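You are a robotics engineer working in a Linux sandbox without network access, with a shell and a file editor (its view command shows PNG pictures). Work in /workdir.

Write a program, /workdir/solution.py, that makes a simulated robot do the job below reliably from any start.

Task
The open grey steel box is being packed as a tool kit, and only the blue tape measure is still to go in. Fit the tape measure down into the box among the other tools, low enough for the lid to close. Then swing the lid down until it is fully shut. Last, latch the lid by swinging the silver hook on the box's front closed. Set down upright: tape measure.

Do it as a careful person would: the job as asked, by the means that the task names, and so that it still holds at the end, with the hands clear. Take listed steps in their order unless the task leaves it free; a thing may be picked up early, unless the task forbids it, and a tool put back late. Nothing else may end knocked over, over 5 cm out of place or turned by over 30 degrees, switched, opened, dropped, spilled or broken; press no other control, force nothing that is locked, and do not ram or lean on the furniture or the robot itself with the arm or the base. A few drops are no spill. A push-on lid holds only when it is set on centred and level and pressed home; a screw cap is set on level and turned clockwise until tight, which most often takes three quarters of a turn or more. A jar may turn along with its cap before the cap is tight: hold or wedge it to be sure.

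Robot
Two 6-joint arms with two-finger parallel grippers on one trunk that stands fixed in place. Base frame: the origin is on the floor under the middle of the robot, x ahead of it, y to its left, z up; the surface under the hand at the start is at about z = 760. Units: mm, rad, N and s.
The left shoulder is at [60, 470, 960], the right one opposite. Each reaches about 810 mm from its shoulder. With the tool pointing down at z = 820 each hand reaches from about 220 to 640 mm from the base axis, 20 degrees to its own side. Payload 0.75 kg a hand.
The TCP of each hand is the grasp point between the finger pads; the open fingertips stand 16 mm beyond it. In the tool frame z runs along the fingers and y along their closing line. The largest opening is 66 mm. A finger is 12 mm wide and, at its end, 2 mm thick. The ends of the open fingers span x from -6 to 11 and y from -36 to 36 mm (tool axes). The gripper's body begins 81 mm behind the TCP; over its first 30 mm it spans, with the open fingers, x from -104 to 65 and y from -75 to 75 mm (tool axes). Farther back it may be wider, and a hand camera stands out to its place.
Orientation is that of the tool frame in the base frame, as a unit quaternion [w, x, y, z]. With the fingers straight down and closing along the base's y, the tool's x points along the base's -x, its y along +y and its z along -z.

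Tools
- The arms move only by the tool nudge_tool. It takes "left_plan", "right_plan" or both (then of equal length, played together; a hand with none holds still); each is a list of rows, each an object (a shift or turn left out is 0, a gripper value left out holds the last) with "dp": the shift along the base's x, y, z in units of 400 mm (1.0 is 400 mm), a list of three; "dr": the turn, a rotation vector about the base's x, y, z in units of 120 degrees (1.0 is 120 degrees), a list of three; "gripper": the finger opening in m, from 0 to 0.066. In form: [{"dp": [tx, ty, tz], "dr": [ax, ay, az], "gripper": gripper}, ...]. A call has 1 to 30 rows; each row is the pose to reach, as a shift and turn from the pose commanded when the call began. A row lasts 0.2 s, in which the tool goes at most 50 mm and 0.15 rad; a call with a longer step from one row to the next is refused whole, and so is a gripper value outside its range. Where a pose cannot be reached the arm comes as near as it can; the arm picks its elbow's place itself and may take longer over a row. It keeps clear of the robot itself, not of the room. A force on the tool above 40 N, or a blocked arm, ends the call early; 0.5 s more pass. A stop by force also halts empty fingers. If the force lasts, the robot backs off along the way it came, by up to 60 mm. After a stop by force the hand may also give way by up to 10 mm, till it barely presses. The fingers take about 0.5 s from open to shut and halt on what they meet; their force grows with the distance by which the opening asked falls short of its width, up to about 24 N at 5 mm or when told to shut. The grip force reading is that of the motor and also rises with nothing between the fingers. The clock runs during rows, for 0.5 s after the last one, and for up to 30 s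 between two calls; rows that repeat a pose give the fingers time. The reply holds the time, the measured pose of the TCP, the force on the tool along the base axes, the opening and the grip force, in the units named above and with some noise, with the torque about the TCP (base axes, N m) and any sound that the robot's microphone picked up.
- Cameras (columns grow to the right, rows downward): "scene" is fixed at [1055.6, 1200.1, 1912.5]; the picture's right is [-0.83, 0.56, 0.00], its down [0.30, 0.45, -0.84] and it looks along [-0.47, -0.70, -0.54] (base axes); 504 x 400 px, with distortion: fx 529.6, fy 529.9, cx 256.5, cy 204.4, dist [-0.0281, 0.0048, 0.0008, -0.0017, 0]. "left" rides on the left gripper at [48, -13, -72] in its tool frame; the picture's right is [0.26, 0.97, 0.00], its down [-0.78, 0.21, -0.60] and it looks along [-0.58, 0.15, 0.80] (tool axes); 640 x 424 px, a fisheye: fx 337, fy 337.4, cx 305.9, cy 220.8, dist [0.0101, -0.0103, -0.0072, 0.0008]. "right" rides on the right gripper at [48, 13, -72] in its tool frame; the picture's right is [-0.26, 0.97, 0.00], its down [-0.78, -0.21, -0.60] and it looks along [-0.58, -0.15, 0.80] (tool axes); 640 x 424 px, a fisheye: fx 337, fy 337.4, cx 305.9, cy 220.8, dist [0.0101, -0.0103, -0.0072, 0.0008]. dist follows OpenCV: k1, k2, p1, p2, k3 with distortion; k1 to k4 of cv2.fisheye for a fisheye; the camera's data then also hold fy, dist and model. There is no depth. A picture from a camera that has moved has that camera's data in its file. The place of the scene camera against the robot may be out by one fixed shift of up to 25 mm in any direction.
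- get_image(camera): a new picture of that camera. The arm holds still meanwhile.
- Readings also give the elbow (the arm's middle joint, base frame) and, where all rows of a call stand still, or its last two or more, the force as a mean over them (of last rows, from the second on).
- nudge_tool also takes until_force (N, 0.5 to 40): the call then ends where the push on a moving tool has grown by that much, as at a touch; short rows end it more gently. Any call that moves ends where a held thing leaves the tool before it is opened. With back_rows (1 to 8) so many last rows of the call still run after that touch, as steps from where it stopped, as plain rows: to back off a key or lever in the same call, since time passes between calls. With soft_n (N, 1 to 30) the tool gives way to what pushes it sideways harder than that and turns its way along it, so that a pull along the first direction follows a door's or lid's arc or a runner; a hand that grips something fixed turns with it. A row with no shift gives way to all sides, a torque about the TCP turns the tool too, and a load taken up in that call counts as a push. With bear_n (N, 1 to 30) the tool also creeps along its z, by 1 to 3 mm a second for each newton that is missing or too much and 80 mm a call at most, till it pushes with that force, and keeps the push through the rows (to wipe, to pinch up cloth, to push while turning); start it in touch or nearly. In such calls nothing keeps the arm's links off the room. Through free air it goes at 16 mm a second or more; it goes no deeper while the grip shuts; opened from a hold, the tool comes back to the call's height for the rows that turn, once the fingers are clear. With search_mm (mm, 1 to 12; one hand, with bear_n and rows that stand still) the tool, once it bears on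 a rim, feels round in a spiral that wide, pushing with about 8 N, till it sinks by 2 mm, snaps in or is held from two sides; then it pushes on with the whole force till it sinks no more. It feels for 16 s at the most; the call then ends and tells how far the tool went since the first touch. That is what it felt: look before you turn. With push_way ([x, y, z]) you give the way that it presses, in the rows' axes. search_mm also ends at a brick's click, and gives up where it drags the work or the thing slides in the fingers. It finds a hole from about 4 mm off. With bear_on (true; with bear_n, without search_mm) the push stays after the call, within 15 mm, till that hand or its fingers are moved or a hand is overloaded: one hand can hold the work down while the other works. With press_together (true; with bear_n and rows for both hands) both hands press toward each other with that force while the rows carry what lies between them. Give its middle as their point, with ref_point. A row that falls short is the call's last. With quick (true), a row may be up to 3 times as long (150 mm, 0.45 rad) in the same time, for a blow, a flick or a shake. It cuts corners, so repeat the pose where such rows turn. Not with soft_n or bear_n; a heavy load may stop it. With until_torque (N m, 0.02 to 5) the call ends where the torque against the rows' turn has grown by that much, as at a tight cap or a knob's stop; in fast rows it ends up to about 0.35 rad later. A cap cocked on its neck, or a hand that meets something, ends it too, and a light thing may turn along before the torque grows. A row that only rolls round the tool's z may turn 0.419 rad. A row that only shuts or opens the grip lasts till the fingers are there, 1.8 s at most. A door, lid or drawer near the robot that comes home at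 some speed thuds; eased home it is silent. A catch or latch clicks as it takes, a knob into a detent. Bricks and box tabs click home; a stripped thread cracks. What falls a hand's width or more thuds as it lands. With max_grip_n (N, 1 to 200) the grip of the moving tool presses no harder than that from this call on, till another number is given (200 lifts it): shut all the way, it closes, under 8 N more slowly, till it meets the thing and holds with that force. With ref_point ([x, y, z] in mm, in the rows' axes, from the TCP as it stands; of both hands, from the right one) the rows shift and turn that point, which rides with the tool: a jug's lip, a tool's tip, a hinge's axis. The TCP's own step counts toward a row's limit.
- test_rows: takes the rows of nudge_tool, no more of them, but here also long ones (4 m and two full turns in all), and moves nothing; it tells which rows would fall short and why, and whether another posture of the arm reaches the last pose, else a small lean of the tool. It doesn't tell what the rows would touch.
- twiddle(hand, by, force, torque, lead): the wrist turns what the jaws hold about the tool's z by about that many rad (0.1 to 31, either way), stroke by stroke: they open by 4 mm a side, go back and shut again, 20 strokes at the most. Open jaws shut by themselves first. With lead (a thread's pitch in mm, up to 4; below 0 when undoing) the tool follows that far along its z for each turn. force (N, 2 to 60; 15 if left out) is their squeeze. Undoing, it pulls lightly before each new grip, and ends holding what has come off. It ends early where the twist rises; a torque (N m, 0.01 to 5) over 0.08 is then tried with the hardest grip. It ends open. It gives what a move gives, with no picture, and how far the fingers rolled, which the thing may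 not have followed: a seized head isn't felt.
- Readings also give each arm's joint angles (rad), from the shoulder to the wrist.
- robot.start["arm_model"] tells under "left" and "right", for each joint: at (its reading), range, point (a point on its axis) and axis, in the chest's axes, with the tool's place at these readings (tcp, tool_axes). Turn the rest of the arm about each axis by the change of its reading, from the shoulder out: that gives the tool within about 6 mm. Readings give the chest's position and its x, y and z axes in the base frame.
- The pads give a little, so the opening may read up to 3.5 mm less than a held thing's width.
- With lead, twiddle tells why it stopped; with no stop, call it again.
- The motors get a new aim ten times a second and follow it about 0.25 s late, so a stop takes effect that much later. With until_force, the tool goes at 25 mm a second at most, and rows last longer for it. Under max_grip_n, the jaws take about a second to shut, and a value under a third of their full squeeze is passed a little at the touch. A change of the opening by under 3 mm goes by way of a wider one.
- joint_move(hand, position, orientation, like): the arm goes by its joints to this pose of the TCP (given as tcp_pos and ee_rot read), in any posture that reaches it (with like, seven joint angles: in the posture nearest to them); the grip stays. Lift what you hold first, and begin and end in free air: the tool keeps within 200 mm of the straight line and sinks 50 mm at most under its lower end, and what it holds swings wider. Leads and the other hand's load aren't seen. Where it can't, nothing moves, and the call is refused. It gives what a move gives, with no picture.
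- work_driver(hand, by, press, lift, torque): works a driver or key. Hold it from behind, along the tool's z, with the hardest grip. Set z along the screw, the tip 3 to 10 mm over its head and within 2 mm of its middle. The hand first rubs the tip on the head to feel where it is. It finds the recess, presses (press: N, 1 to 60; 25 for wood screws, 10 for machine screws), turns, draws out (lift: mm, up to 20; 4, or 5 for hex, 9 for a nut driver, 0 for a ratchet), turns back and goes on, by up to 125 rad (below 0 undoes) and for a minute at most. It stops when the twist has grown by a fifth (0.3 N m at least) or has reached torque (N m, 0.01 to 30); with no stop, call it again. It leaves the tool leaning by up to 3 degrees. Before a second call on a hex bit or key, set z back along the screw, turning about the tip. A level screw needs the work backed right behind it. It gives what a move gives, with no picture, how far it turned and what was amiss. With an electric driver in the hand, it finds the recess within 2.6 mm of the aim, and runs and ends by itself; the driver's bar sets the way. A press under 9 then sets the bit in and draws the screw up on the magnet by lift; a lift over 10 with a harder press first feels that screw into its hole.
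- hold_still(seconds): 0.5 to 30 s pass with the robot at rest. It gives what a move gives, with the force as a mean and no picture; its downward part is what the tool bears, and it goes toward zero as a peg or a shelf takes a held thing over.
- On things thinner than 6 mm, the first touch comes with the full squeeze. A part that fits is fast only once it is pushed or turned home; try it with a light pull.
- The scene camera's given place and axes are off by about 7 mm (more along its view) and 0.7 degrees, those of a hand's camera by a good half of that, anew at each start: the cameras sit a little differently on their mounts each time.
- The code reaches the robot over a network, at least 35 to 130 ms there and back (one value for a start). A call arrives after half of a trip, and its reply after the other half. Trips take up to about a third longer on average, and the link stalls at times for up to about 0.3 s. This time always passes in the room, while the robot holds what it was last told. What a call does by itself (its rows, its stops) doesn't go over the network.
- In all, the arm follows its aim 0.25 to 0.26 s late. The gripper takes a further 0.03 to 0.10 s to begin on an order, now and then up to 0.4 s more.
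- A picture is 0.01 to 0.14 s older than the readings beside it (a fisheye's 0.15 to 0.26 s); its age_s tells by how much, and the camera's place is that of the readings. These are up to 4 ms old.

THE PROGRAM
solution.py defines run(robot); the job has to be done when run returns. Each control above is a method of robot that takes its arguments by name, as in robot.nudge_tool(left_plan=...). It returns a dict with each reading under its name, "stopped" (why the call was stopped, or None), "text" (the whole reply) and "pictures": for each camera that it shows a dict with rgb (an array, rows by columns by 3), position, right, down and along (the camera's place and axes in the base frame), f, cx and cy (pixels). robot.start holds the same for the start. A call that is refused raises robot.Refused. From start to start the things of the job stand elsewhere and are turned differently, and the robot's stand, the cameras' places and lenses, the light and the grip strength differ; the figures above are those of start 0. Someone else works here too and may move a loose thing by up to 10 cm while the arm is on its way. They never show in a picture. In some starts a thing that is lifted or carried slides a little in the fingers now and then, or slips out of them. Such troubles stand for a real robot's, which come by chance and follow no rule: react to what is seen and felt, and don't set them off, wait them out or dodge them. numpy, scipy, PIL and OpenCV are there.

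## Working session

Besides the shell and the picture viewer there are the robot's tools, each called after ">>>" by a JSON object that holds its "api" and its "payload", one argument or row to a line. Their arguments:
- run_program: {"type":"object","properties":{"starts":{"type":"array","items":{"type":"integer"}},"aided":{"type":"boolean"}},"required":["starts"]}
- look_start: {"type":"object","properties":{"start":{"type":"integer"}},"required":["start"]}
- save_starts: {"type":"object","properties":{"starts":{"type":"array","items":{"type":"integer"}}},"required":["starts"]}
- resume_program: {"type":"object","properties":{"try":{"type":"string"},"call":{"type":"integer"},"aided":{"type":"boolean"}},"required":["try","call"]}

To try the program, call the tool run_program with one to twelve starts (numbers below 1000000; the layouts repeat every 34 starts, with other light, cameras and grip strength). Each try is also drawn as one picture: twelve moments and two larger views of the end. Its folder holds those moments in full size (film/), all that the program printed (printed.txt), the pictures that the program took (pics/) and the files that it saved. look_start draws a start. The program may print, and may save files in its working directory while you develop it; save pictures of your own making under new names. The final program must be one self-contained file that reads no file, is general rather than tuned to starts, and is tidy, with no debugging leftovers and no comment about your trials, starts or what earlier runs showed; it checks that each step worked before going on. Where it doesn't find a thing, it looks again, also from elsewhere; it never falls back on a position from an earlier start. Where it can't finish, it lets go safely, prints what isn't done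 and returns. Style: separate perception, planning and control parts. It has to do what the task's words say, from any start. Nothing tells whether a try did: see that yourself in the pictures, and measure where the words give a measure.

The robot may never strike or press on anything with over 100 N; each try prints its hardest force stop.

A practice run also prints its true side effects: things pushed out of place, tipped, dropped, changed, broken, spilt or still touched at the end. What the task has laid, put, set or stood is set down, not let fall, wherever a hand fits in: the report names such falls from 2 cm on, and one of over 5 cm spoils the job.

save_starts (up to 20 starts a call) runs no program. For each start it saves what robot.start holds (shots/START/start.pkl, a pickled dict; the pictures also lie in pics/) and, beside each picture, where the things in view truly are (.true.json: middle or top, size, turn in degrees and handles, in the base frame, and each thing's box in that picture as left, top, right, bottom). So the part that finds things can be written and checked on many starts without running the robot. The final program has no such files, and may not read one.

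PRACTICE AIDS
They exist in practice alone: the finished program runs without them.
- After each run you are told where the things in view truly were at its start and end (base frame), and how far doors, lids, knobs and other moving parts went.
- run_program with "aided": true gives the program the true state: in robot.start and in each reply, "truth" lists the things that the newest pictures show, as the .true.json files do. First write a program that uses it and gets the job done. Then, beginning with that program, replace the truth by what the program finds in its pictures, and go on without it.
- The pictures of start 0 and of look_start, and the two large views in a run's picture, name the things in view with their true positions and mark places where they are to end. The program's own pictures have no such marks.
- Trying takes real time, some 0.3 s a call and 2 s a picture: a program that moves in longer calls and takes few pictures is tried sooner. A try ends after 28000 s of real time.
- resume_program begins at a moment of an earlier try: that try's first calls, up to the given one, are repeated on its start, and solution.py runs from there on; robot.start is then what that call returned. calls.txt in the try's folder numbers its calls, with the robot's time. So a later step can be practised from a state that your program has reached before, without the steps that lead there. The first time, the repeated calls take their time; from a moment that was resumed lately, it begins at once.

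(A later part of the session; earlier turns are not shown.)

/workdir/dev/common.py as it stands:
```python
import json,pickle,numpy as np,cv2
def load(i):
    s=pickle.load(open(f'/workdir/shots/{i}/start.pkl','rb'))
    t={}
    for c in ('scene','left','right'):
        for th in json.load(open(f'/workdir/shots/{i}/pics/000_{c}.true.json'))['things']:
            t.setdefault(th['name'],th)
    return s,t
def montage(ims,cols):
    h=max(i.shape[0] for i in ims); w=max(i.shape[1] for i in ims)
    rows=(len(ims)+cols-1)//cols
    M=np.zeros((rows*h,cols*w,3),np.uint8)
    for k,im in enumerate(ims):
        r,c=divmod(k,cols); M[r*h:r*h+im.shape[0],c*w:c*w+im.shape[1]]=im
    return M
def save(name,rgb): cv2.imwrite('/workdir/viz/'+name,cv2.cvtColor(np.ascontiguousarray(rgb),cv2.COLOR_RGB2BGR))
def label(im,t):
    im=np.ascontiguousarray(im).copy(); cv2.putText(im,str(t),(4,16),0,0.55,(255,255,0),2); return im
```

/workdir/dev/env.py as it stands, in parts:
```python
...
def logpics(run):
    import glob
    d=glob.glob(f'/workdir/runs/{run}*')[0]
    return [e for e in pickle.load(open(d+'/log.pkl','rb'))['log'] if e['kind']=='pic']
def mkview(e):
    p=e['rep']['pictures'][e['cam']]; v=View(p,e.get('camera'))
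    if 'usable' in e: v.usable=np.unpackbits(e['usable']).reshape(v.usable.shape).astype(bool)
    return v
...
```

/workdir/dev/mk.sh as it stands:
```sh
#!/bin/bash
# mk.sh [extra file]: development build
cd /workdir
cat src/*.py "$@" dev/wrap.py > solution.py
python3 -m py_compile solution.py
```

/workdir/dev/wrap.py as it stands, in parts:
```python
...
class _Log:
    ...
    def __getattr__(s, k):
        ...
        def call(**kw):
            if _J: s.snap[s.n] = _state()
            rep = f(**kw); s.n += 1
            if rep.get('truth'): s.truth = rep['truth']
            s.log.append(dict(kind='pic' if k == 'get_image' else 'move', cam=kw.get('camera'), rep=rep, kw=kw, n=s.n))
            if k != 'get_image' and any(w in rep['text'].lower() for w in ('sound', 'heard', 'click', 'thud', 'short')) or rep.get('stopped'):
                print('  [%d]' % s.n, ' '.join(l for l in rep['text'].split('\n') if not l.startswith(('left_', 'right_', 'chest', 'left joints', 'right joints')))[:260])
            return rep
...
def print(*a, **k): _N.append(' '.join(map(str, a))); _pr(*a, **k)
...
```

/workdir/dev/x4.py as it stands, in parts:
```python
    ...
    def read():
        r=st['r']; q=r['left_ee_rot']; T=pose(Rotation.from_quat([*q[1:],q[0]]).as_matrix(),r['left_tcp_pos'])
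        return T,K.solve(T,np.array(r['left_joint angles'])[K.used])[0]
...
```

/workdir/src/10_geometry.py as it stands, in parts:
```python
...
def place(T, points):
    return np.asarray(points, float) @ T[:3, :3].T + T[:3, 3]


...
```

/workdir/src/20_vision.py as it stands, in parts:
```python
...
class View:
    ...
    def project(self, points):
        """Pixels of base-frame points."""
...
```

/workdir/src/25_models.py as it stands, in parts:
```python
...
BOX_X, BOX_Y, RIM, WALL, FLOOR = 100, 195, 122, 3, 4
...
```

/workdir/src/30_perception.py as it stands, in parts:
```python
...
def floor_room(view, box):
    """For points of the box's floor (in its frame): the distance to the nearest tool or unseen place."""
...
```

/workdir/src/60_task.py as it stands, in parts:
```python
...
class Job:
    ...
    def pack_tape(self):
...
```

View /workdir/runs/017_start28/film.png

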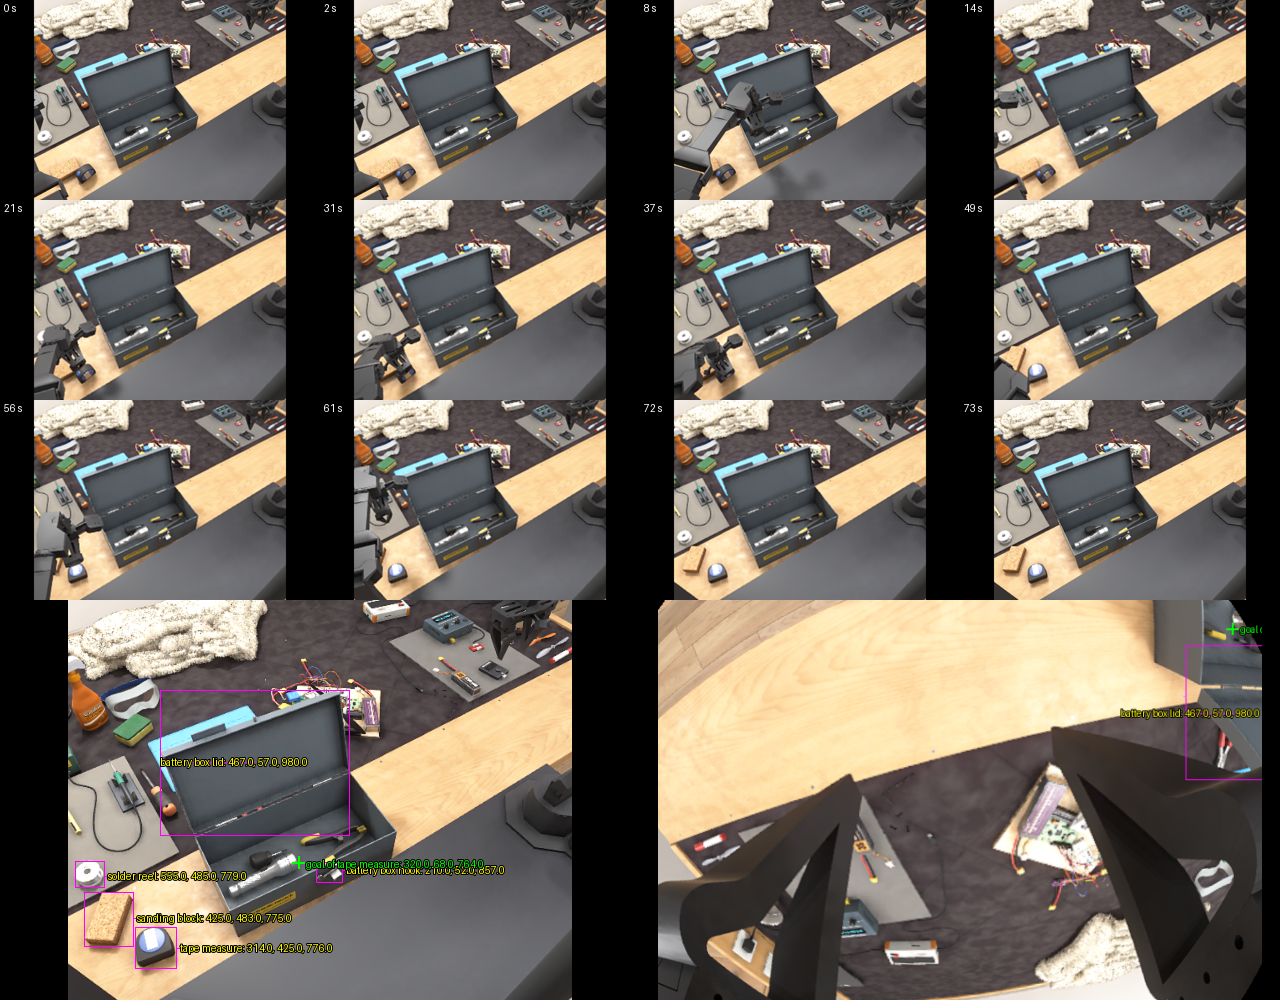

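```bash
cd /workdir; python3 - <<'E'
import pickle,numpy as np,glob
for r in sorted(glob.glob('runs/01[67]_start*')):
    d=pickle.load(open(r+'/log.pkl','rb')); o=[]
    for e in d['log']:
        rep=e['rep']
        if e['kind']=='move' and 'left_plan' in e['kw'] and (rep['left_grip_width']<34): o.append((rep['left_grip_width'],rep['left_grip_force']))
    print(r[5:],o[:7])
d=pickle.load(open('runs/017_start0/log.pkl','rb'))
print([e for e in d['log'] if e['n']==21][0]['rep']['text'][:420])
E
grep -h held runs/017_start*/notes.txt | grep -v stopped | cut -c1-60 | paste - - - | head -12; cat runs/017_start28/printed.txt | tail -3; ls runs/017_start28
```

```text
016_start0 [(32.0, 24.1), (32.0, 24.4), (0.0, 17.0), (0.0, 16.9), (0.0, 0.1)]
016_start25 [(31.6, 33.1), (31.6, 33.0), (31.6, 33.3), (31.6, 32.9), (31.6, 32.5), (31.6, 33.2), (31.6, 33.2)]
016_start28 [(32.0, 28.9), (32.0, 29.1), (32.0, 28.7), (32.0, 29.3), (32.0, 29.0), (32.0, 29.6), (32.0, 28.7)]
016_start5 [(31.6, 33.0), (31.6, 32.2), (31.6, 33.2), (31.6, 33.6), (31.6, 33.1), (31.6, 33.1), (31.6, 33.0)]
017_start0 [(31.7, 23.7), (31.7, 24.3), (0.0, 19.0), (32.0, 24.0), (32.0, 23.7), (32.0, 24.2), (32.0, 24.3)]
017_start1 [(32.9, 29.3), (32.8, 29.7), (32.8, 29.3), (32.8, 29.2), (32.8, 29.3), (32.8, 29.5), (32.8, 29.2)]
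017_start14 [(31.2, 28.1), (31.2, 27.8), (31.2, 27.8), (31.2, 27.5), (31.2, 28.1), (31.2, 28.0), (31.2, 27.9)]
017_start2 [(31.8, 33.7), (31.8, 33.3), (31.8, 32.9), (31.8, 32.9), (31.8, 33.2), (31.8, 33.6), (31.8, 33.1)]
017_start25 [(31.4, 33.0), (31.4, 32.6), (31.4, 32.9), (31.4, 32.8), (31.4, 32.8), (31.4, 32.6), (31.4, 32.8)]
017_start28 [(31.7, 28.4), (31.7, 29.0), (3.7, 0.2), (0.0, 21.6)]
017_start5 [(32.9, 31.0), (32.9, 30.9), (32.8, 30.3), (32.8, 30.6), (32.8, 30.9), (32.8, 30.9), (32.0, 28.7)]
017_start6 [(31.5, 33.0), (31.5, 32.7), (31.5, 33.2), (31.5, 33.4), (31.5, 33.1), (31.5, 32.7), (31.5, 32.4)]
time_s: 40.1
left_tcp_pos: [352.1, 260.6, 945.4]
left_ee_rot: [0.0, 0.483, 0.875, -0.03]
left_contact_force: [1.0, -0.1, 7.1]
left_torque: [0.19, 0.28, -0.04]
left_grip_width: 0.0
left_grip_force: 19.0
left_joint angles: [0.59, 0.068, 0.0, 1.88, 0.063, 1.19, -0.443]
left_elbow: [126.4, 422.8, 1254.8]
right_tcp_pos: [300.3, -469.5, 1158.1]
right_ee_rot: [-0.004, 0.001, 1.0, 0.002]
right_contact_force: [-0.4, 0.4, -0.2
20: held [-3.3 -0.2 17.8] -0.30 31.70	35: held [-0.9 -0.2 23.7] -0.88 32.00	40: held [-1.3 -0.4 22.6] 0.61 32.00
44: held [-1.2 -0.5 22.2] 0.70 32.00	46: held [-1.2 -0.5 22.2] 0.81 32.00	20: held [3.4 -0.6 19.0] 4.15 32.80
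25: held [3.5 -0.7 20.0] 4.97 32.80	28: held [3.7 -1.1 18.2] 4.97 32.80	30: held [4.0 -1.1 18.1] 5.47 32.80
18: held [-2.0 -0.2 17.6] 0.81 31.20	23: held [-2.0 -0.2 17.6] 0.81 31.20	26: held [0.2 -0.4 26.8] -2.23 31.20
29: held [-0.5 -0.2 27.7] -3.61 31.20	20: held [-1.2 -0.3 17.0] 1.13 31.80	26: held [-1.4 -0.3 16.6] 1.51 31.80
29: held [-1.3 -0.3 16.5] 1.39 31.80	31: held [-1.2 -0.3 16.1] 1.49 31.80	20: held [-1.1 -0.5 18.8] 1.08 31.40
25: held [-0.9 -0.6 18.1] 1.25 31.40	30: held [-0.9 -0.6 18.2] 1.22 31.40	32: held [-0.9 -0.6 18.1] 1.22 31.40
20: held [-0.2 -0.3 17.9] 0.26 31.70	18: held [2.7 0.0 20.2] -0.00 32.90	22: held [2.7 0.0 20.2] -0.00 32.80
25: held [2.7 0.0 20.2] -0.00 32.80	27: held [2.7 0.0 20.2] -0.00 32.80	20: held [4.7 -0.6 19.6] 1.46 31.50
25: held [4.9 -0.6 19.4] 1.88 31.50	29: held [4.8 -0.6 19.5] 1.91 31.50	31: held [4.7 -0.5 19.6] 1.87 31.50
  [22] time_s: 41.1 stopped in row 2 (left hand): the held thing left the tool; the commanded pose is now the measured one
Looking again: the tape measure slipped out of the fingers.
Stopped: the tape measure was not found. Not done: standing the tape measure in the box, shutting the lid, latching the hook.
calls.txt
film
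film.png
log.pkl
notes.txt
pics
printed.txt
solution.py
```

```bash
cd /workdir; cat > dev/e6.py <<'E'

def run(robot):
    job = Job(robot)
    try: job.pack_tape()
    except Trouble as t: print('FAIL', t)
E
python3 - <<'E'
p='/workdir/dev/wrap.py'; s=open(p).read()
s=s.replace("print('  [%d]' % s.n, ' '.join(","_N.append('  [%d] ' % s.n + ' '.join(")
open(p,'w').write(s)
E
dev/mk.sh dev/e6.py
cat > dev/st.py <<'E'
import pickle,sys,glob,numpy as np
for r in sorted(glob.glob('/workdir/runs/%s*'%sys.argv[1]),key=lambda r:(r.split('_')[0],int(r.split('start')[1]))):
    N=open(r+'/notes.txt').read().split('\n'); d=pickle.load(open(r+'/log.pkl','rb')); out=[]; last=None; held=False; p0=None
    for e in d['log']:
        rep=e['rep']
        if e['kind']=='pic':
            t=rep.get('truth') or []; t=t['things'] if isinstance(t,dict) else t; t={x['name']:x for x in t}
            if 'tape measure' in t:
                c=np.array(t['tape measure']['centre'])
                if not held and (last is None or np.abs(c-last).max()>5): out.append('T%s'%c.astype(int).tolist()); last=c
        elif 'left_plan' in e['kw']:
            w=rep['left_grip_width']
            if not held and 25<w<35 and rep['left_grip_force']>10: held=True; t0=rep['time_s']
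            elif held and w<25: held=False; last=None; out.append('SLIP(%.1fs z%d%s)'%(rep['time_s']-t0,rep['left_tcp_pos'][2]-812,' thud' if 'thud' in rep['text'] else ''))
            elif held and w>36: held=False; out.append('set(%.0fs)'%(rep['time_s']-t0))
    H=[round(float(l.split(']')[0].split()[-1])) for l in N if ': held' in l]
    print(r.split('/')[-1],*out,'held',H,[l[:70] for l in N if l.startswith(('FAIL','Stopped','Traceback'))] or '')
E
python3 dev/st.py 017
```

```text
017_start0 T[352, 261, 793] SLIP(4.5s z133) T[351, 269, 793] set(26s) T[382, 118, 797] held [18, 24, 23, 22, 22] 
017_start1 T[386, 187, 793] set(40s) T[319, 51, 797] held [19, 20, 18, 18] 
017_start2 T[533, 333, 793] set(33s) T[430, 100, 797] held [17, 17, 16, 16] 
017_start5 T[269, 131, 793] set(27s) T[334, -21, 797] held [20, 20, 20, 20] 
017_start6 T[411, 210, 793] set(36s) T[278, 26, 797] held [20, 19, 20, 20] 
017_start14 T[330, 145, 793] set(34s) T[351, -28, 797] held [18, 18, 27, 28] 
017_start25 T[410, 176, 793] set(33s) T[267, 13, 797] held [19, 18, 18, 18] 
017_start28 T[284, 396, 793] SLIP(4.2s z150 thud) T[314, 425, 776] held [18] ['Stopped: the tape measure was not found. Not done: standing the tape m']
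```

>>> {"api": "run_program", "payload": {
  "starts": [37,38,41,42,43,44,45,46,47,49,50,51],
  "aided": true
}}

```text
start 37: the program ran to its end; ended at 26 s after 13 calls; force stops 0; side effects: none; picture: runs/018_start37/film.png
truly, at the start (base frame, mm): tape measure middle [267.0, 380.0, 793.0], turned -81.0 degrees; safe box top [370.0, 0.0, 764.0], turned -90.0 degrees; battery box lid middle [518.0, 1.0, 980.0], turned to 105.0 degrees (shut 0.0, open 105.0); battery box hook middle [261.0, -26.0, 857.0], turned to 70.0 degrees (shut 0.0, open 70.0); sanding block middle [350.0, 410.0, 775.0], turned -90.0 degrees
truly, at the end (base frame, mm): tape measure middle [267.0, 380.0, 793.0], turned -81.0 degrees; safe box top [370.0, 0.0, 764.0], turned -90.0 degrees; battery box lid middle [518.0, 1.0, 980.0], turned to 105.0 degrees (shut 0.0, open 105.0); battery box hook middle [261.0, -26.0, 857.0], turned to 70.0 degrees (shut 0.0, open 70.0); torch middle [370.0, 90.0, 786.0], turned -90.0 degrees; stubby screwdriver middle [413.0, 55.0, 780.0], turned -90.0 degrees; steel battery box middle [370.0, 0.0, 821.0], turned -90.0 degrees; plug adapter middle [581.0, 147.0, 764.0], turned -75.0 degrees; pliers middle [585.0, 17.0, 768.0], turned -8.0 degrees; sanding block middle [350.0, 410.0, 775.0], turned -90.0 degrees; spring clamp middle [392.0, -106.0, 776.0], turned -90.0 degrees; solder reel middle [555.0, 435.0, 779.0], turned -90.0 degrees; cross screwdriver middle [720.0, 213.0, 775.0], turned 3.0 degrees; soldering iron middle [768.0, 280.0, 803.0], turned 0.0 degrees; iron's cord middle [708.0, 353.0, 772.0]; iron cradle middle [755.0, 280.0, 788.0], turned 0.0 degrees
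truly, parts that move: battery box lid turns from 0 (shut) to 105 (open) degrees: 105 at the start, 105 to 105 on the way, 105 at the end; battery box hook turns from 0 (shut) to 70 (open) degrees: 70 at the start, 70 to 70 on the way, 70 at the end
FAIL no free place was found in the box

start 38: the program ran to its end; ended at 73 s after 42 calls; force stops 0; side effects: none; picture: runs/018_start38/film.png
truly, at the start (base frame, mm): tape measure middle [503.0, 245.0, 793.0], turned -177.0 degrees; safe box top [420.0, -50.0, 764.0], turned -90.0 degrees; battery box lid middle [568.0, -49.0, 980.0], turned to 105.0 degrees (shut 0.0, open 105.0); battery box hook middle [311.0, -76.0, 857.0], turned to 70.0 degrees (shut 0.0, open 70.0); sanding block middle [400.0, 360.0, 775.0], turned -90.0 degrees
truly, at the end (base frame, mm): tape measure middle [377.0, 42.0, 797.0], turned 90.0 degrees; safe box top [420.0, -50.0, 764.0], turned -90.0 degrees; battery box lid middle [568.0, -49.0, 980.0], turned to 105.0 degrees (shut 0.0, open 105.0); battery box hook middle [311.0, -76.0, 857.0], turned to 70.0 degrees (shut 0.0, open 70.0); torch middle [420.0, 40.0, 786.0], turned -90.0 degrees; steel battery box middle [420.0, -50.0, 821.0], turned -90.0 degrees; stubby screwdriver middle [463.0, 5.0, 780.0], turned -90.0 degrees; spring clamp middle [442.0, -156.0, 776.0], turned -90.0 degrees; plug adapter middle [631.0, 97.0, 764.0], turned -75.0 degrees; sanding block middle [400.0, 360.0, 775.0], turned -90.0 degrees; solder reel middle [605.0, 385.0, 779.0], turned -90.0 degrees; cross screwdriver middle [770.0, 163.0, 775.0], turned 3.0 degrees
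truly, parts that move: battery box lid turns from 0 (shut) to 105 (open) degrees: 105 at the start, 105 to 105 on the way, 105 at the end; battery box hook turns from 0 (shut) to 70 (open) degrees: 70 at the start, 70 to 70 on the way, 70 at the end

start 41: the program ran to its end; ended at 78 s after 45 calls; force stops 0; side effects: none; picture: runs/018_start41/film.png
truly, at the start (base frame, mm): tape measure middle [298.0, 374.0, 793.0], turned 142.0 degrees; safe box top [420.0, -50.0, 764.0], turned -90.0 degrees; battery box lid middle [568.0, -49.0, 980.0], turned to 105.0 degrees (shut 0.0, open 105.0); battery box hook middle [311.0, -76.0, 857.0], turned to 70.0 degrees (shut 0.0, open 70.0); sanding block middle [400.0, 360.0, 775.0], turned -90.0 degrees
truly, at the end (base frame, mm): tape measure middle [375.0, 12.0, 797.0], turned 89.0 degrees; safe box top [420.0, -50.0, 764.0], turned -90.0 degrees; battery box lid middle [568.0, -49.0, 980.0], turned to 105.0 degrees (shut 0.0, open 105.0); battery box hook middle [311.0, -76.0, 857.0], turned to 70.0 degrees (shut 0.0, open 70.0); torch middle [420.0, 40.0, 786.0], turned -90.0 degrees; steel battery box middle [420.0, -50.0, 821.0], turned -90.0 degrees; stubby screwdriver middle [463.0, 5.0, 780.0], turned -90.0 degrees; spring clamp middle [442.0, -156.0, 776.0], turned -90.0 degrees; pliers middle [635.0, -33.0, 768.0], turned -8.0 degrees; plug adapter middle [631.0, 97.0, 764.0], turned -75.0 degrees; sanding block middle [400.0, 360.0, 775.0], turned -90.0 degrees
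truly, parts that move: battery box lid turns from 0 (shut) to 105 (open) degrees: 105 at the start, 105 to 105 on the way, 105 at the end; battery box hook turns from 0 (shut) to 70 (open) degrees: 70 at the start, 70 to 70 on the way, 70 at the end

start 42: the program ran to its end; ended at 65 s after 39 calls; force stops 0; side effects: none; picture: runs/018_start42/film.png
truly, at the start (base frame, mm): tape measure middle [256.0, 344.0, 793.0], turned -37.0 degrees; safe box top [360.0, 25.0, 764.0], turned -89.0 degrees; battery box lid middle [508.0, 28.0, 980.0], turned to 105.0 degrees (shut 0.0, open 105.0); battery box hook middle [252.0, -2.0, 857.0], turned to 70.0 degrees (shut 0.0, open 70.0); sanding block middle [350.0, 410.0, 775.0], turned -90.0 degrees
truly, at the end (base frame, mm): tape measure middle [322.0, 127.0, 797.0], turned -89.0 degrees; safe box top [360.0, 25.0, 764.0], turned -89.0 degrees; battery box lid middle [508.0, 28.0, 980.0], turned to 105.0 degrees (shut 0.0, open 105.0); battery box hook middle [252.0, -2.0, 857.0], turned to 70.0 degrees (shut 0.0, open 70.0); torch middle [359.0, 115.0, 786.0], turned -89.0 degrees; stubby screwdriver middle [403.0, 80.0, 780.0], turned -89.0 degrees; steel battery box middle [360.0, 25.0, 821.0], turned -89.0 degrees; sanding block middle [350.0, 410.0, 775.0], turned -90.0 degrees; spring clamp middle [383.0, -81.0, 776.0], turned -89.0 degrees; plug adapter middle [581.0, 147.0, 764.0], turned -75.0 degrees; solder reel middle [555.0, 435.0, 779.0], turned -90.0 degrees; cross screwdriver middle [720.0, 213.0, 775.0], turned 3.0 degrees
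truly, parts that move: battery box lid turns from 0 (shut) to 105 (open) degrees: 105 at the start, 105 to 105 on the way, 105 at the end; battery box hook turns from 0 (shut) to 70 (open) degrees: 70 at the start, 70 to 70 on the way, 70 at the end

start 43: the program ran to its end; ended at 69 s after 40 calls; force stops 0; side effects: none; picture: runs/018_start43/film.png
truly, at the start (base frame, mm): tape measure middle [261.0, 427.0, 793.0], turned -74.0 degrees; safe box top [332.0, -52.0, 764.0], turned -84.0 degrees; battery box lid middle [479.0, -35.0, 980.0], turned to 105.0 degrees (shut 0.0, open 105.0); battery box hook middle [227.0, -89.0, 857.0], turned to 70.0 degrees (shut 0.0, open 70.0); sanding block middle [350.0, 460.0, 775.0], turned -90.0 degrees
truly, at the end (base frame, mm): tape measure middle [283.0, 48.0, 797.0], turned -83.0 degrees; safe box top [332.0, -52.0, 764.0], turned -84.0 degrees; battery box lid middle [479.0, -35.0, 980.0], turned to 105.0 degrees (shut 0.0, open 105.0); battery box hook middle [227.0, -89.0, 857.0], turned to 70.0 degrees (shut 0.0, open 70.0); torch middle [322.0, 37.0, 786.0], turned -84.0 degrees; steel battery box middle [332.0, -52.0, 821.0], turned -84.0 degrees; stubby screwdriver middle [369.0, 7.0, 780.0], turned -84.0 degrees; spring clamp middle [365.0, -156.0, 776.0], turned -84.0 degrees; plug adapter middle [581.0, 197.0, 764.0], turned -75.0 degrees; sanding block middle [350.0, 460.0, 775.0], turned -90.0 degrees
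truly, parts that move: battery box lid turns from 0 (shut) to 105 (open) degrees: 105 at the start, 105 to 105 on the way, 105 at the end; battery box hook turns from 0 (shut) to 70 (open) degrees: 70 at the start, 70 to 70 on the way, 70 at the end

start 44: the program ran to its end; ended at 70 s after 42 calls; force stops 0; side effects: none; picture: runs/018_start44/film.png
truly, at the start (base frame, mm): tape measure middle [346.0, 311.0, 793.0], turned 159.0 degrees; safe box top [400.0, 31.0, 764.0], turned -84.0 degrees; battery box lid middle [547.0, 48.0, 980.0], turned to 105.0 degrees (shut 0.0, open 105.0); battery box hook middle [295.0, -6.0, 857.0], turned to 70.0 degrees (shut 0.0, open 70.0); sanding block middle [400.0, 410.0, 775.0], turned -90.0 degrees
truly, at the end (base frame, mm): tape measure middle [353.0, 144.0, 797.0], turned 95.0 degrees; safe box top [400.0, 31.0, 764.0], turned -84.0 degrees; battery box lid middle [547.0, 48.0, 980.0], turned to 105.0 degrees (shut 0.0, open 105.0); battery box hook middle [295.0, -6.0, 857.0], turned to 70.0 degrees (shut 0.0, open 70.0); torch middle [390.0, 120.0, 786.0], turned -84.0 degrees; stubby screwdriver middle [437.0, 90.0, 780.0], turned -84.0 degrees; steel battery box middle [400.0, 31.0, 821.0], turned -84.0 degrees; sanding block middle [400.0, 410.0, 775.0], turned -90.0 degrees; spring clamp middle [433.0, -73.0, 776.0], turned -84.0 degrees; pliers middle [635.0, 17.0, 768.0], turned -8.0 degrees; solder reel middle [605.0, 435.0, 779.0], turned -90.0 degrees
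truly, parts that move: battery box lid turns from 0 (shut) to 105 (open) degrees: 105 at the start, 105 to 105 on the way, 105 at the end; battery box hook turns from 0 (shut) to 70 (open) degrees: 70 at the start, 70 to 70 on the way, 70 at the end

start 45: the program ran to its end; ended at 67 s after 41 calls; force stops 0; side effects: none; picture: runs/018_start45/film.png
truly, at the start (base frame, mm): tape measure middle [255.0, 228.0, 793.0], turned 76.0 degrees; safe box top [370.0, -50.0, 764.0], turned -90.0 degrees; battery box lid middle [518.0, -49.0, 980.0], turned to 105.0 degrees (shut 0.0, open 105.0); battery box hook middle [261.0, -76.0, 857.0], turned to 70.0 degrees (shut 0.0, open 70.0); sanding block middle [350.0, 360.0, 775.0], turned -90.0 degrees; spinner nut middle [602.0, -339.0, 874.0], turned -134.0 degrees; black propeller middle [611.0, -347.0, 874.0], turned -134.0 degrees; motor bell middle [627.0, -363.0, 874.0], turned to 0.0 degrees (shut 0.0, open 360.0)
truly, at the end (base frame, mm): tape measure middle [337.0, 32.0, 797.0], turned 88.0 degrees; safe box top [370.0, -50.0, 764.0], turned -90.0 degrees; battery box lid middle [518.0, -49.0, 980.0], turned to 105.0 degrees (shut 0.0, open 105.0); battery box hook middle [261.0, -76.0, 857.0], turned to 70.0 degrees (shut 0.0, open 70.0); torch middle [373.0, 40.0, 787.0], turned -89.0 degrees; steel battery box middle [370.0, -50.0, 821.0], turned -90.0 degrees; stubby screwdriver middle [413.0, 5.0, 780.0], turned -90.0 degrees; spring clamp middle [392.0, -156.0, 776.0], turned -90.0 degrees; plug adapter middle [581.0, 97.0, 764.0], turned -75.0 degrees; pliers middle [585.0, -33.0, 768.0], turned -8.0 degrees; sanding block middle [350.0, 360.0, 775.0], turned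 -90.0 degrees; spinner nut middle [602.0, -339.0, 874.0], turned -134.0 degrees; black propeller middle [611.0, -347.0, 874.0], turned -134.0 degrees; cross screwdriver middle [720.0, 163.0, 775.0], turned 3.0 degrees; motor bell middle [627.0, -363.0, 874.0], turned to 0.0 degrees (shut 0.0, open 360.0)
truly, parts that move: battery box lid turns from 0 (shut) to 105 (open) degrees: 105 at the start, 105 to 105 on the way, 105 at the end; battery box hook turns from 0 (shut) to 70 (open) degrees: 70 at the start, 70 to 70 on the way, 70 at the end; motor bell turns from 0 (shut) to 360 (open) degrees: 0 at the start, 0 to 0 on the way, 0 at the end

start 46: the program ran to its end; ended at 72 s after 43 calls; force stops 0; side effects: none; picture: runs/018_start46/film.png
truly, at the start (base frame, mm): tape measure middle [359.0, 296.0, 793.0], turned -60.0 degrees; safe box top [370.0, 0.0, 764.0], turned -90.0 degrees; battery box lid middle [518.0, 1.0, 980.0], turned to 105.0 degrees (shut 0.0, open 105.0); battery box hook middle [261.0, -26.0, 857.0], turned to 70.0 degrees (shut 0.0, open 70.0); sanding block middle [350.0, 410.0, 775.0], turned -90.0 degrees
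truly, at the end (base frame, mm): tape measure middle [332.0, 113.0, 797.0], turned -91.0 degrees; safe box top [370.0, 0.0, 764.0], turned -90.0 degrees; battery box lid middle [518.0, 1.0, 980.0], turned to 105.0 degrees (shut 0.0, open 105.0); battery box hook middle [261.0, -26.0, 857.0], turned to 70.0 degrees (shut 0.0, open 70.0); torch middle [370.0, 90.0, 786.0], turned -90.0 degrees; stubby screwdriver middle [413.0, 55.0, 780.0], turned -90.0 degrees; steel battery box middle [370.0, 0.0, 821.0], turned -90.0 degrees; spring clamp middle [392.0, -106.0, 776.0], turned -90.0 degrees; plug adapter middle [581.0, 147.0, 764.0], turned -75.0 degrees; sanding block middle [350.0, 410.0, 775.0], turned -90.0 degrees; solder reel middle [555.0, 435.0, 779.0], turned -90.0 degrees; cross screwdriver middle [720.0, 213.0, 775.0], turned 3.0 degrees
truly, parts that move: battery box lid turns from 0 (shut) to 105 (open) degrees: 105 at the start, 105 to 105 on the way, 105 at the end; battery box hook turns from 0 (shut) to 70 (open) degrees: 70 at the start, 70 to 70 on the way, 70 at the end

start 47: the program ran to its end; ended at 69 s after 41 calls; force stops 0; side effects: none; picture: runs/018_start47/film.png
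truly, at the start (base frame, mm): tape measure middle [229.0, 280.0, 793.0], turned 125.0 degrees; safe box top [365.0, -66.0, 764.0], turned -87.0 degrees; battery box lid middle [513.0, -57.0, 980.0], turned to 105.0 degrees (shut 0.0, open 105.0); battery box hook middle [258.0, -97.0, 857.0], turned to 70.0 degrees (shut 0.0, open 70.0); sanding block middle [350.0, 360.0, 775.0], turned -90.0 degrees; black propeller middle [611.0, -347.0, 874.0], turned -134.0 degrees; motor bell middle [627.0, -363.0, 874.0], turned to 0.0 degrees (shut 0.0, open 360.0)
truly, at the end (base frame, mm): tape measure middle [328.0, 49.0, 797.0], turned 93.0 degrees; safe box top [365.0, -66.0, 764.0], turned -87.0 degrees; battery box lid middle [513.0, -57.0, 980.0], turned to 105.0 degrees (shut 0.0, open 105.0); battery box hook middle [258.0, -97.0, 857.0], turned to 70.0 degrees (shut 0.0, open 70.0); torch middle [361.0, 24.0, 786.0], turned -88.0 degrees; stubby screwdriver middle [405.0, -9.0, 780.0], turned -87.0 degrees; steel battery box middle [365.0, -66.0, 821.0], turned -87.0 degrees; spring clamp middle [392.0, -171.0, 776.0], turned -87.0 degrees; plug adapter middle [581.0, 97.0, 764.0], turned -75.0 degrees; pliers middle [585.0, -33.0, 768.0], turned -8.0 degrees; sanding block middle [350.0, 360.0, 775.0], turned -90.0 degrees; solder reel middle [555.0, 385.0, 779.0], turned -90.0 degrees; black propeller middle [611.0, -347.0, 874.0], turned -134.0 degrees; motor bell middle [627.0, -363.0, 874.0], turned to 0.0 degrees (shut 0.0, open 360.0); cross screwdriver middle [720.0, 163.0, 775.0], turned 3.0 degrees
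truly, parts that move: battery box lid turns from 0 (shut) to 105 (open) degrees: 105 at the start, 105 to 105 on the way, 105 at the end; battery box hook turns from 0 (shut) to 70 (open) degrees: 70 at the start, 70 to 70 on the way, 70 at the end; motor bell turns from 0 (shut) to 360 (open) degrees: 0 at the start, 0 to 0 on the way, 0 at the end

start 49: the program ran to its end; ended at 73 s after 43 calls; force stops 0; side effects: none; picture: runs/018_start49/film.png
truly, at the start (base frame, mm): tape measure middle [353.0, 222.0, 793.0], turned -95.0 degrees; safe box top [392.0, -62.0, 764.0], turned -96.0 degrees; battery box lid middle [539.0, -76.0, 980.0], turned to 105.0 degrees (shut 0.0, open 105.0); battery box hook middle [281.0, -76.0, 857.0], turned to 70.0 degrees (shut 0.0, open 70.0); sanding block middle [400.0, 360.0, 775.0], turned -90.0 degrees
truly, at the end (base frame, mm): tape measure middle [366.0, 57.0, 797.0], turned -96.0 degrees; safe box top [392.0, -62.0, 764.0], turned -96.0 degrees; battery box lid middle [539.0, -76.0, 980.0], turned to 105.0 degrees (shut 0.0, open 105.0); battery box hook middle [281.0, -77.0, 857.0], turned to 70.0 degrees (shut 0.0, open 70.0); torch middle [401.0, 28.0, 786.0], turned -96.0 degrees; stubby screwdriver middle [441.0, -12.0, 780.0], turned -96.0 degrees; steel battery box middle [392.0, -62.0, 821.0], turned -96.0 degrees; spring clamp middle [403.0, -170.0, 776.0], turned -96.0 degrees; sanding block middle [400.0, 360.0, 775.0], turned -90.0 degrees; plug adapter middle [631.0, 97.0, 764.0], turned -75.0 degrees; pliers middle [635.0, -33.0, 768.0], turned -8.0 degrees; solder reel middle [605.0, 385.0, 779.0], turned -90.0 degrees
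truly, parts that move: battery box lid turns from 0 (shut) to 105 (open) degrees: 105 at the start, 105 to 105 on the way, 105 at the end; battery box hook turns from 0 (shut) to 70 (open) degrees: 70 at the start, 70 to 70 on the way, 70 at the end

start 50: the program ran to its end; ended at 70 s after 42 calls; force stops 0; side effects: none; picture: runs/018_start50/film.png
truly, at the start (base frame, mm): tape measure middle [275.0, 349.0, 793.0], turned 81.0 degrees; safe box top [370.0, 0.0, 764.0], turned -90.0 degrees; battery box lid middle [518.0, 1.0, 980.0], turned to 105.0 degrees (shut 0.0, open 105.0); battery box hook middle [261.0, -26.0, 857.0], turned to 70.0 degrees (shut 0.0, open 70.0); sanding block middle [350.0, 410.0, 775.0], turned -90.0 degrees
truly, at the end (base frame, mm): tape measure middle [333.0, 72.0, 797.0], turned 90.0 degrees; safe box top [370.0, 0.0, 764.0], turned -90.0 degrees; battery box lid middle [518.0, 1.0, 980.0], turned to 105.0 degrees (shut 0.0, open 105.0); battery box hook middle [261.0, -26.0, 857.0], turned to 70.0 degrees (shut 0.0, open 70.0); torch middle [371.0, 90.0, 786.0], turned -89.0 degrees; steel battery box middle [370.0, 0.0, 821.0], turned -90.0 degrees; stubby screwdriver middle [413.0, 55.0, 780.0], turned -90.0 degrees; spring clamp middle [392.0, -106.0, 776.0], turned -90.0 degrees; pliers middle [585.0, 17.0, 768.0], turned -8.0 degrees; plug adapter middle [581.0, 147.0, 764.0], turned -75.0 degrees; sanding block middle [350.0, 410.0, 775.0], turned -90.0 degrees; cross screwdriver middle [720.0, 213.0, 775.0], turned 3.0 degrees
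truly, parts that move: battery box lid turns from 0 (shut) to 105 (open) degrees: 105 at the start, 105 to 105 on the way, 105 at the end; battery box hook turns from 0 (shut) to 70 (open) degrees: 70 at the start, 70 to 70 on the way, 70 at the end

start 51: the program ran to its end; ended at 87 s after 54 calls; force stops 0; side effects: none; picture: runs/018_start51/film.png
truly, at the start (base frame, mm): tape measure middle [390.0, 275.0, 793.0], turned -36.0 degrees; safe box top [370.0, 0.0, 764.0], turned -90.0 degrees; battery box lid middle [518.0, 1.0, 980.0], turned to 105.0 degrees (shut 0.0, open 105.0); battery box hook middle [261.0, -26.0, 857.0], turned to 70.0 degrees (shut 0.0, open 70.0); sanding block middle [350.0, 410.0, 775.0], turned -90.0 degrees
truly, at the end (base frame, mm): tape measure middle [327.0, 127.0, 797.0], turned -89.0 degrees; safe box top [370.0, 0.0, 764.0], turned -90.0 degrees; battery box lid middle [518.0, 1.0, 980.0], turned to 105.0 degrees (shut 0.0, open 105.0); battery box hook middle [261.0, -26.0, 857.0], turned to 70.0 degrees (shut 0.0, open 70.0); torch middle [370.0, 90.0, 786.0], turned -90.0 degrees; stubby screwdriver middle [413.0, 55.0, 780.0], turned -90.0 degrees; steel battery box middle [370.0, 0.0, 821.0], turned -90.0 degrees; sanding block middle [350.0, 410.0, 775.0], turned -90.0 degrees; plug adapter middle [581.0, 147.0, 764.0], turned -75.0 degrees; spring clamp middle [392.0, -107.0, 776.0], turned -90.0 degrees; solder reel middle [555.0, 435.0, 779.0], turned -90.0 degrees; cross screwdriver middle [720.0, 213.0, 775.0], turned 3.0 degrees
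truly, parts that move: battery box lid turns from 0 (shut) to 105 (open) degrees: 105 at the start, 105 to 105 on the way, 105 at the end; battery box hook turns from 0 (shut) to 70 (open) degrees: 70 at the start, 70 to 70 on the way, 70 at the end
```

```bash
cd /workdir; python3 dev/st.py 018; grep -h spot runs/01[78]_start*/notes.txt | cut -c1-50 | paste - - - ; cat runs/018_start51/notes.txt | cut -c1-120 | head -24; cat > dev/t22.py <<'E'
from env import *
ims=[]
for s in (37,45,50):
  P=[e for e in logpics('018_start%d'%s) if e['cam']=='left' and 'box' in e][:2]
  for e in P:
    v=mkview(e); box=e['box']; room=floor_room(v,box)
    xs,ys=np.arange(-100,100,.75),np.arange(-40,195,.75)
    g=np.stack(np.broadcast_arrays(xs[::-1,None],ys[None,::-1],FLOOR),-1).astype(float)
    im=cv2.remap(v.rgb,np.float32(v.project(place(box,g))),None,cv2.INTER_CUBIC); im=(255*(im/255.)**.6).astype(np.uint8)
    im2=im.copy(); im2[room(g)<1]=(im2[room(g)<1]*.5+(127,0,0)).astype(np.uint8); ims+=[np.vstack([im,im2])]
save('a.png',np.hstack(ims))
E
cd dev; python3 t22.py
```

```text
018_start37 T[267, 380, 793] held [] ['FAIL no free place was found in the box']
018_start38 T[503, 245, 793] set(31s) T[377, 42, 797] held [19, 18, 19, 19] 
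018_start41 T[298, 374, 793] set(34s) T[375, 12, 797] held [17, 17, 17, 17] 
018_start42 T[256, 344, 793] set(29s) T[322, 127, 797] held [17, 17, 18, 18] 
018_start43 T[261, 427, 793] set(28s) T[283, 48, 797] held [20, 20, 20, 20] 
018_start44 T[346, 311, 793] set(29s) T[353, 144, 797] held [18, 18, 18, 18] 
018_start45 T[255, 228, 793] set(27s) T[337, 32, 797] held [20, 20, 20, 20] 
018_start46 T[359, 296, 793] set(31s) T[332, 113, 797] held [20, 20, 20, 20] 
018_start47 T[229, 280, 793] set(31s) T[328, 49, 797] held [18, 19, 18, 16] 
018_start49 T[353, 222, 793] set(32s) T[366, 57, 797] held [18, 18, 17, 17] 
018_start50 T[275, 349, 793] set(31s) T[333, 72, 797] held [19, 19, 19, 19] 
018_start51 T[390, 275, 793] set(32s) T[327, 127, 797] held [16, 16, 16, 16] 
4: spot [-42.3 116.2 4.0] 7.70	4: spot [-40.3 132.1 4.0] 9.67	4: spot [-38.4 122.2 4.0] 11.59
4: spot [-40.3 100.3 4.0] 9.67	4: spot [-40.3 144.0 4.0] 9.67	4: spot [-38.4 120.2 4.0] 11.59
4: spot [-38.4 82.5 4.0] 11.59	4: spot [-36.4 124.2 4.0] 12.00	4: spot [-46.2 146.0 4.0] 2.00
7: spot [-48.2 124.2 4.0] 1.80	10: spot [-48.2 150.0 4.0] 0.00	13: spot [-46.2 144.0 4.0] 2.00
4: spot [-44.3 94.4 4.0] 5.74	4: spot [-44.3 60.6 4.0] 5.60	4: spot [-38.4 110.3 4.0] 11.64
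4: spot [-38.4 104.3 4.0] 10.39	4: spot [-38.4 120.2 4.0] 11.64	4: spot [-36.4 82.5 4.0] 12.00
4: spot [-36.4 118.2 4.0] 12.00	4: spot [-38.4 122.2 4.0] 11.64	4: spot [-40.3 114.2 4.0] 9.67
4: spot [-36.4 72.5 4.0] 12.39	4: spot [40.3 148.0 4.0] 4.00	7: spot [36.4 148.0 4.0] 4.00
10: spot [-48.2 150.0 4.0] 0.00	13: spot [-42.3 138.1 4.0] 7.70	
1: box [371.0 -15.7 780.2 0.2]
3: track_box 0.60 0.60 [-0.5 0.6 0.3 -0.0 -0.0 0.1]
4: sight 0.72 255 [371.4 -3.9 765.8 0.2] [0.0 0.0 0.0 1.1 -0.5 2.2]
4: spot [40.3 148.0 4.0] 4.00
6: track_box 0.60 0.60 [-0.5 0.6 0.4 -0.0 -0.0 0.1]
7: sight 0.63 184 [372.8 -1.7 763.2 0.2] [0.0 0.0 0.0 1.2 -1.0 2.4]
7: spot [36.4 148.0 4.0] 4.00
9: track_box 0.57 0.57 [-0.5 0.6 0.2 -0.0 -0.0 0.0]
10: sight 0.67 176 [372.6 -2.1 759.8 0.2] [0.0 0.0 0.0 1.8 -0.3 2.6]
10: spot [-48.2 150.0 4.0] 0.00
12: track_box 0.58 0.58 [-0.5 0.6 0.3 -0.0 -0.0 0.1]
13: sight 0.68 248 [372.7 -4.1 759.2 0.2] [0.0 0.0 0.0 1.6 0.2 2.5]
13: spot [-42.3 138.1 4.0] 7.70
15: sight 0.62 274 [371.4 2.0 761.4 0.2] [0.0 0.0 0.0 0.4 0.5 2.3]
15: find_tape [391.1 278.0 761.3 -35.0] 0.50
15: grasp merit 11.96 66 [0.0 0.0 52.0 -180.0]
18: sight 0.72 66 [370.5 -2.2 761.2 0.2] [0.0 0.0 0.0 1.4 0.8 2.8]
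18: track [389.7 272.0 761.5 -35.4] 0.56
22: sight 0.75 36 [370.2 -3.2 761.2 0.2] [0.0 0.0 0.0 1.2 0.9 2.7]
22: track [389.4 271.3 761.7 -35.6] 0.50
26: at grasp [-1.1 0.7 -0.1 -0.0 0.0 0.2]
29: track [-1.7 -0.2 49.1 180.0] 0.37
29: held [2.7 -0.2 15.9] 5.21 31.80
33: track_box 0.60 0.60 [-0.5 0.6 0.4 -0.0 -0.0 0.1]
```

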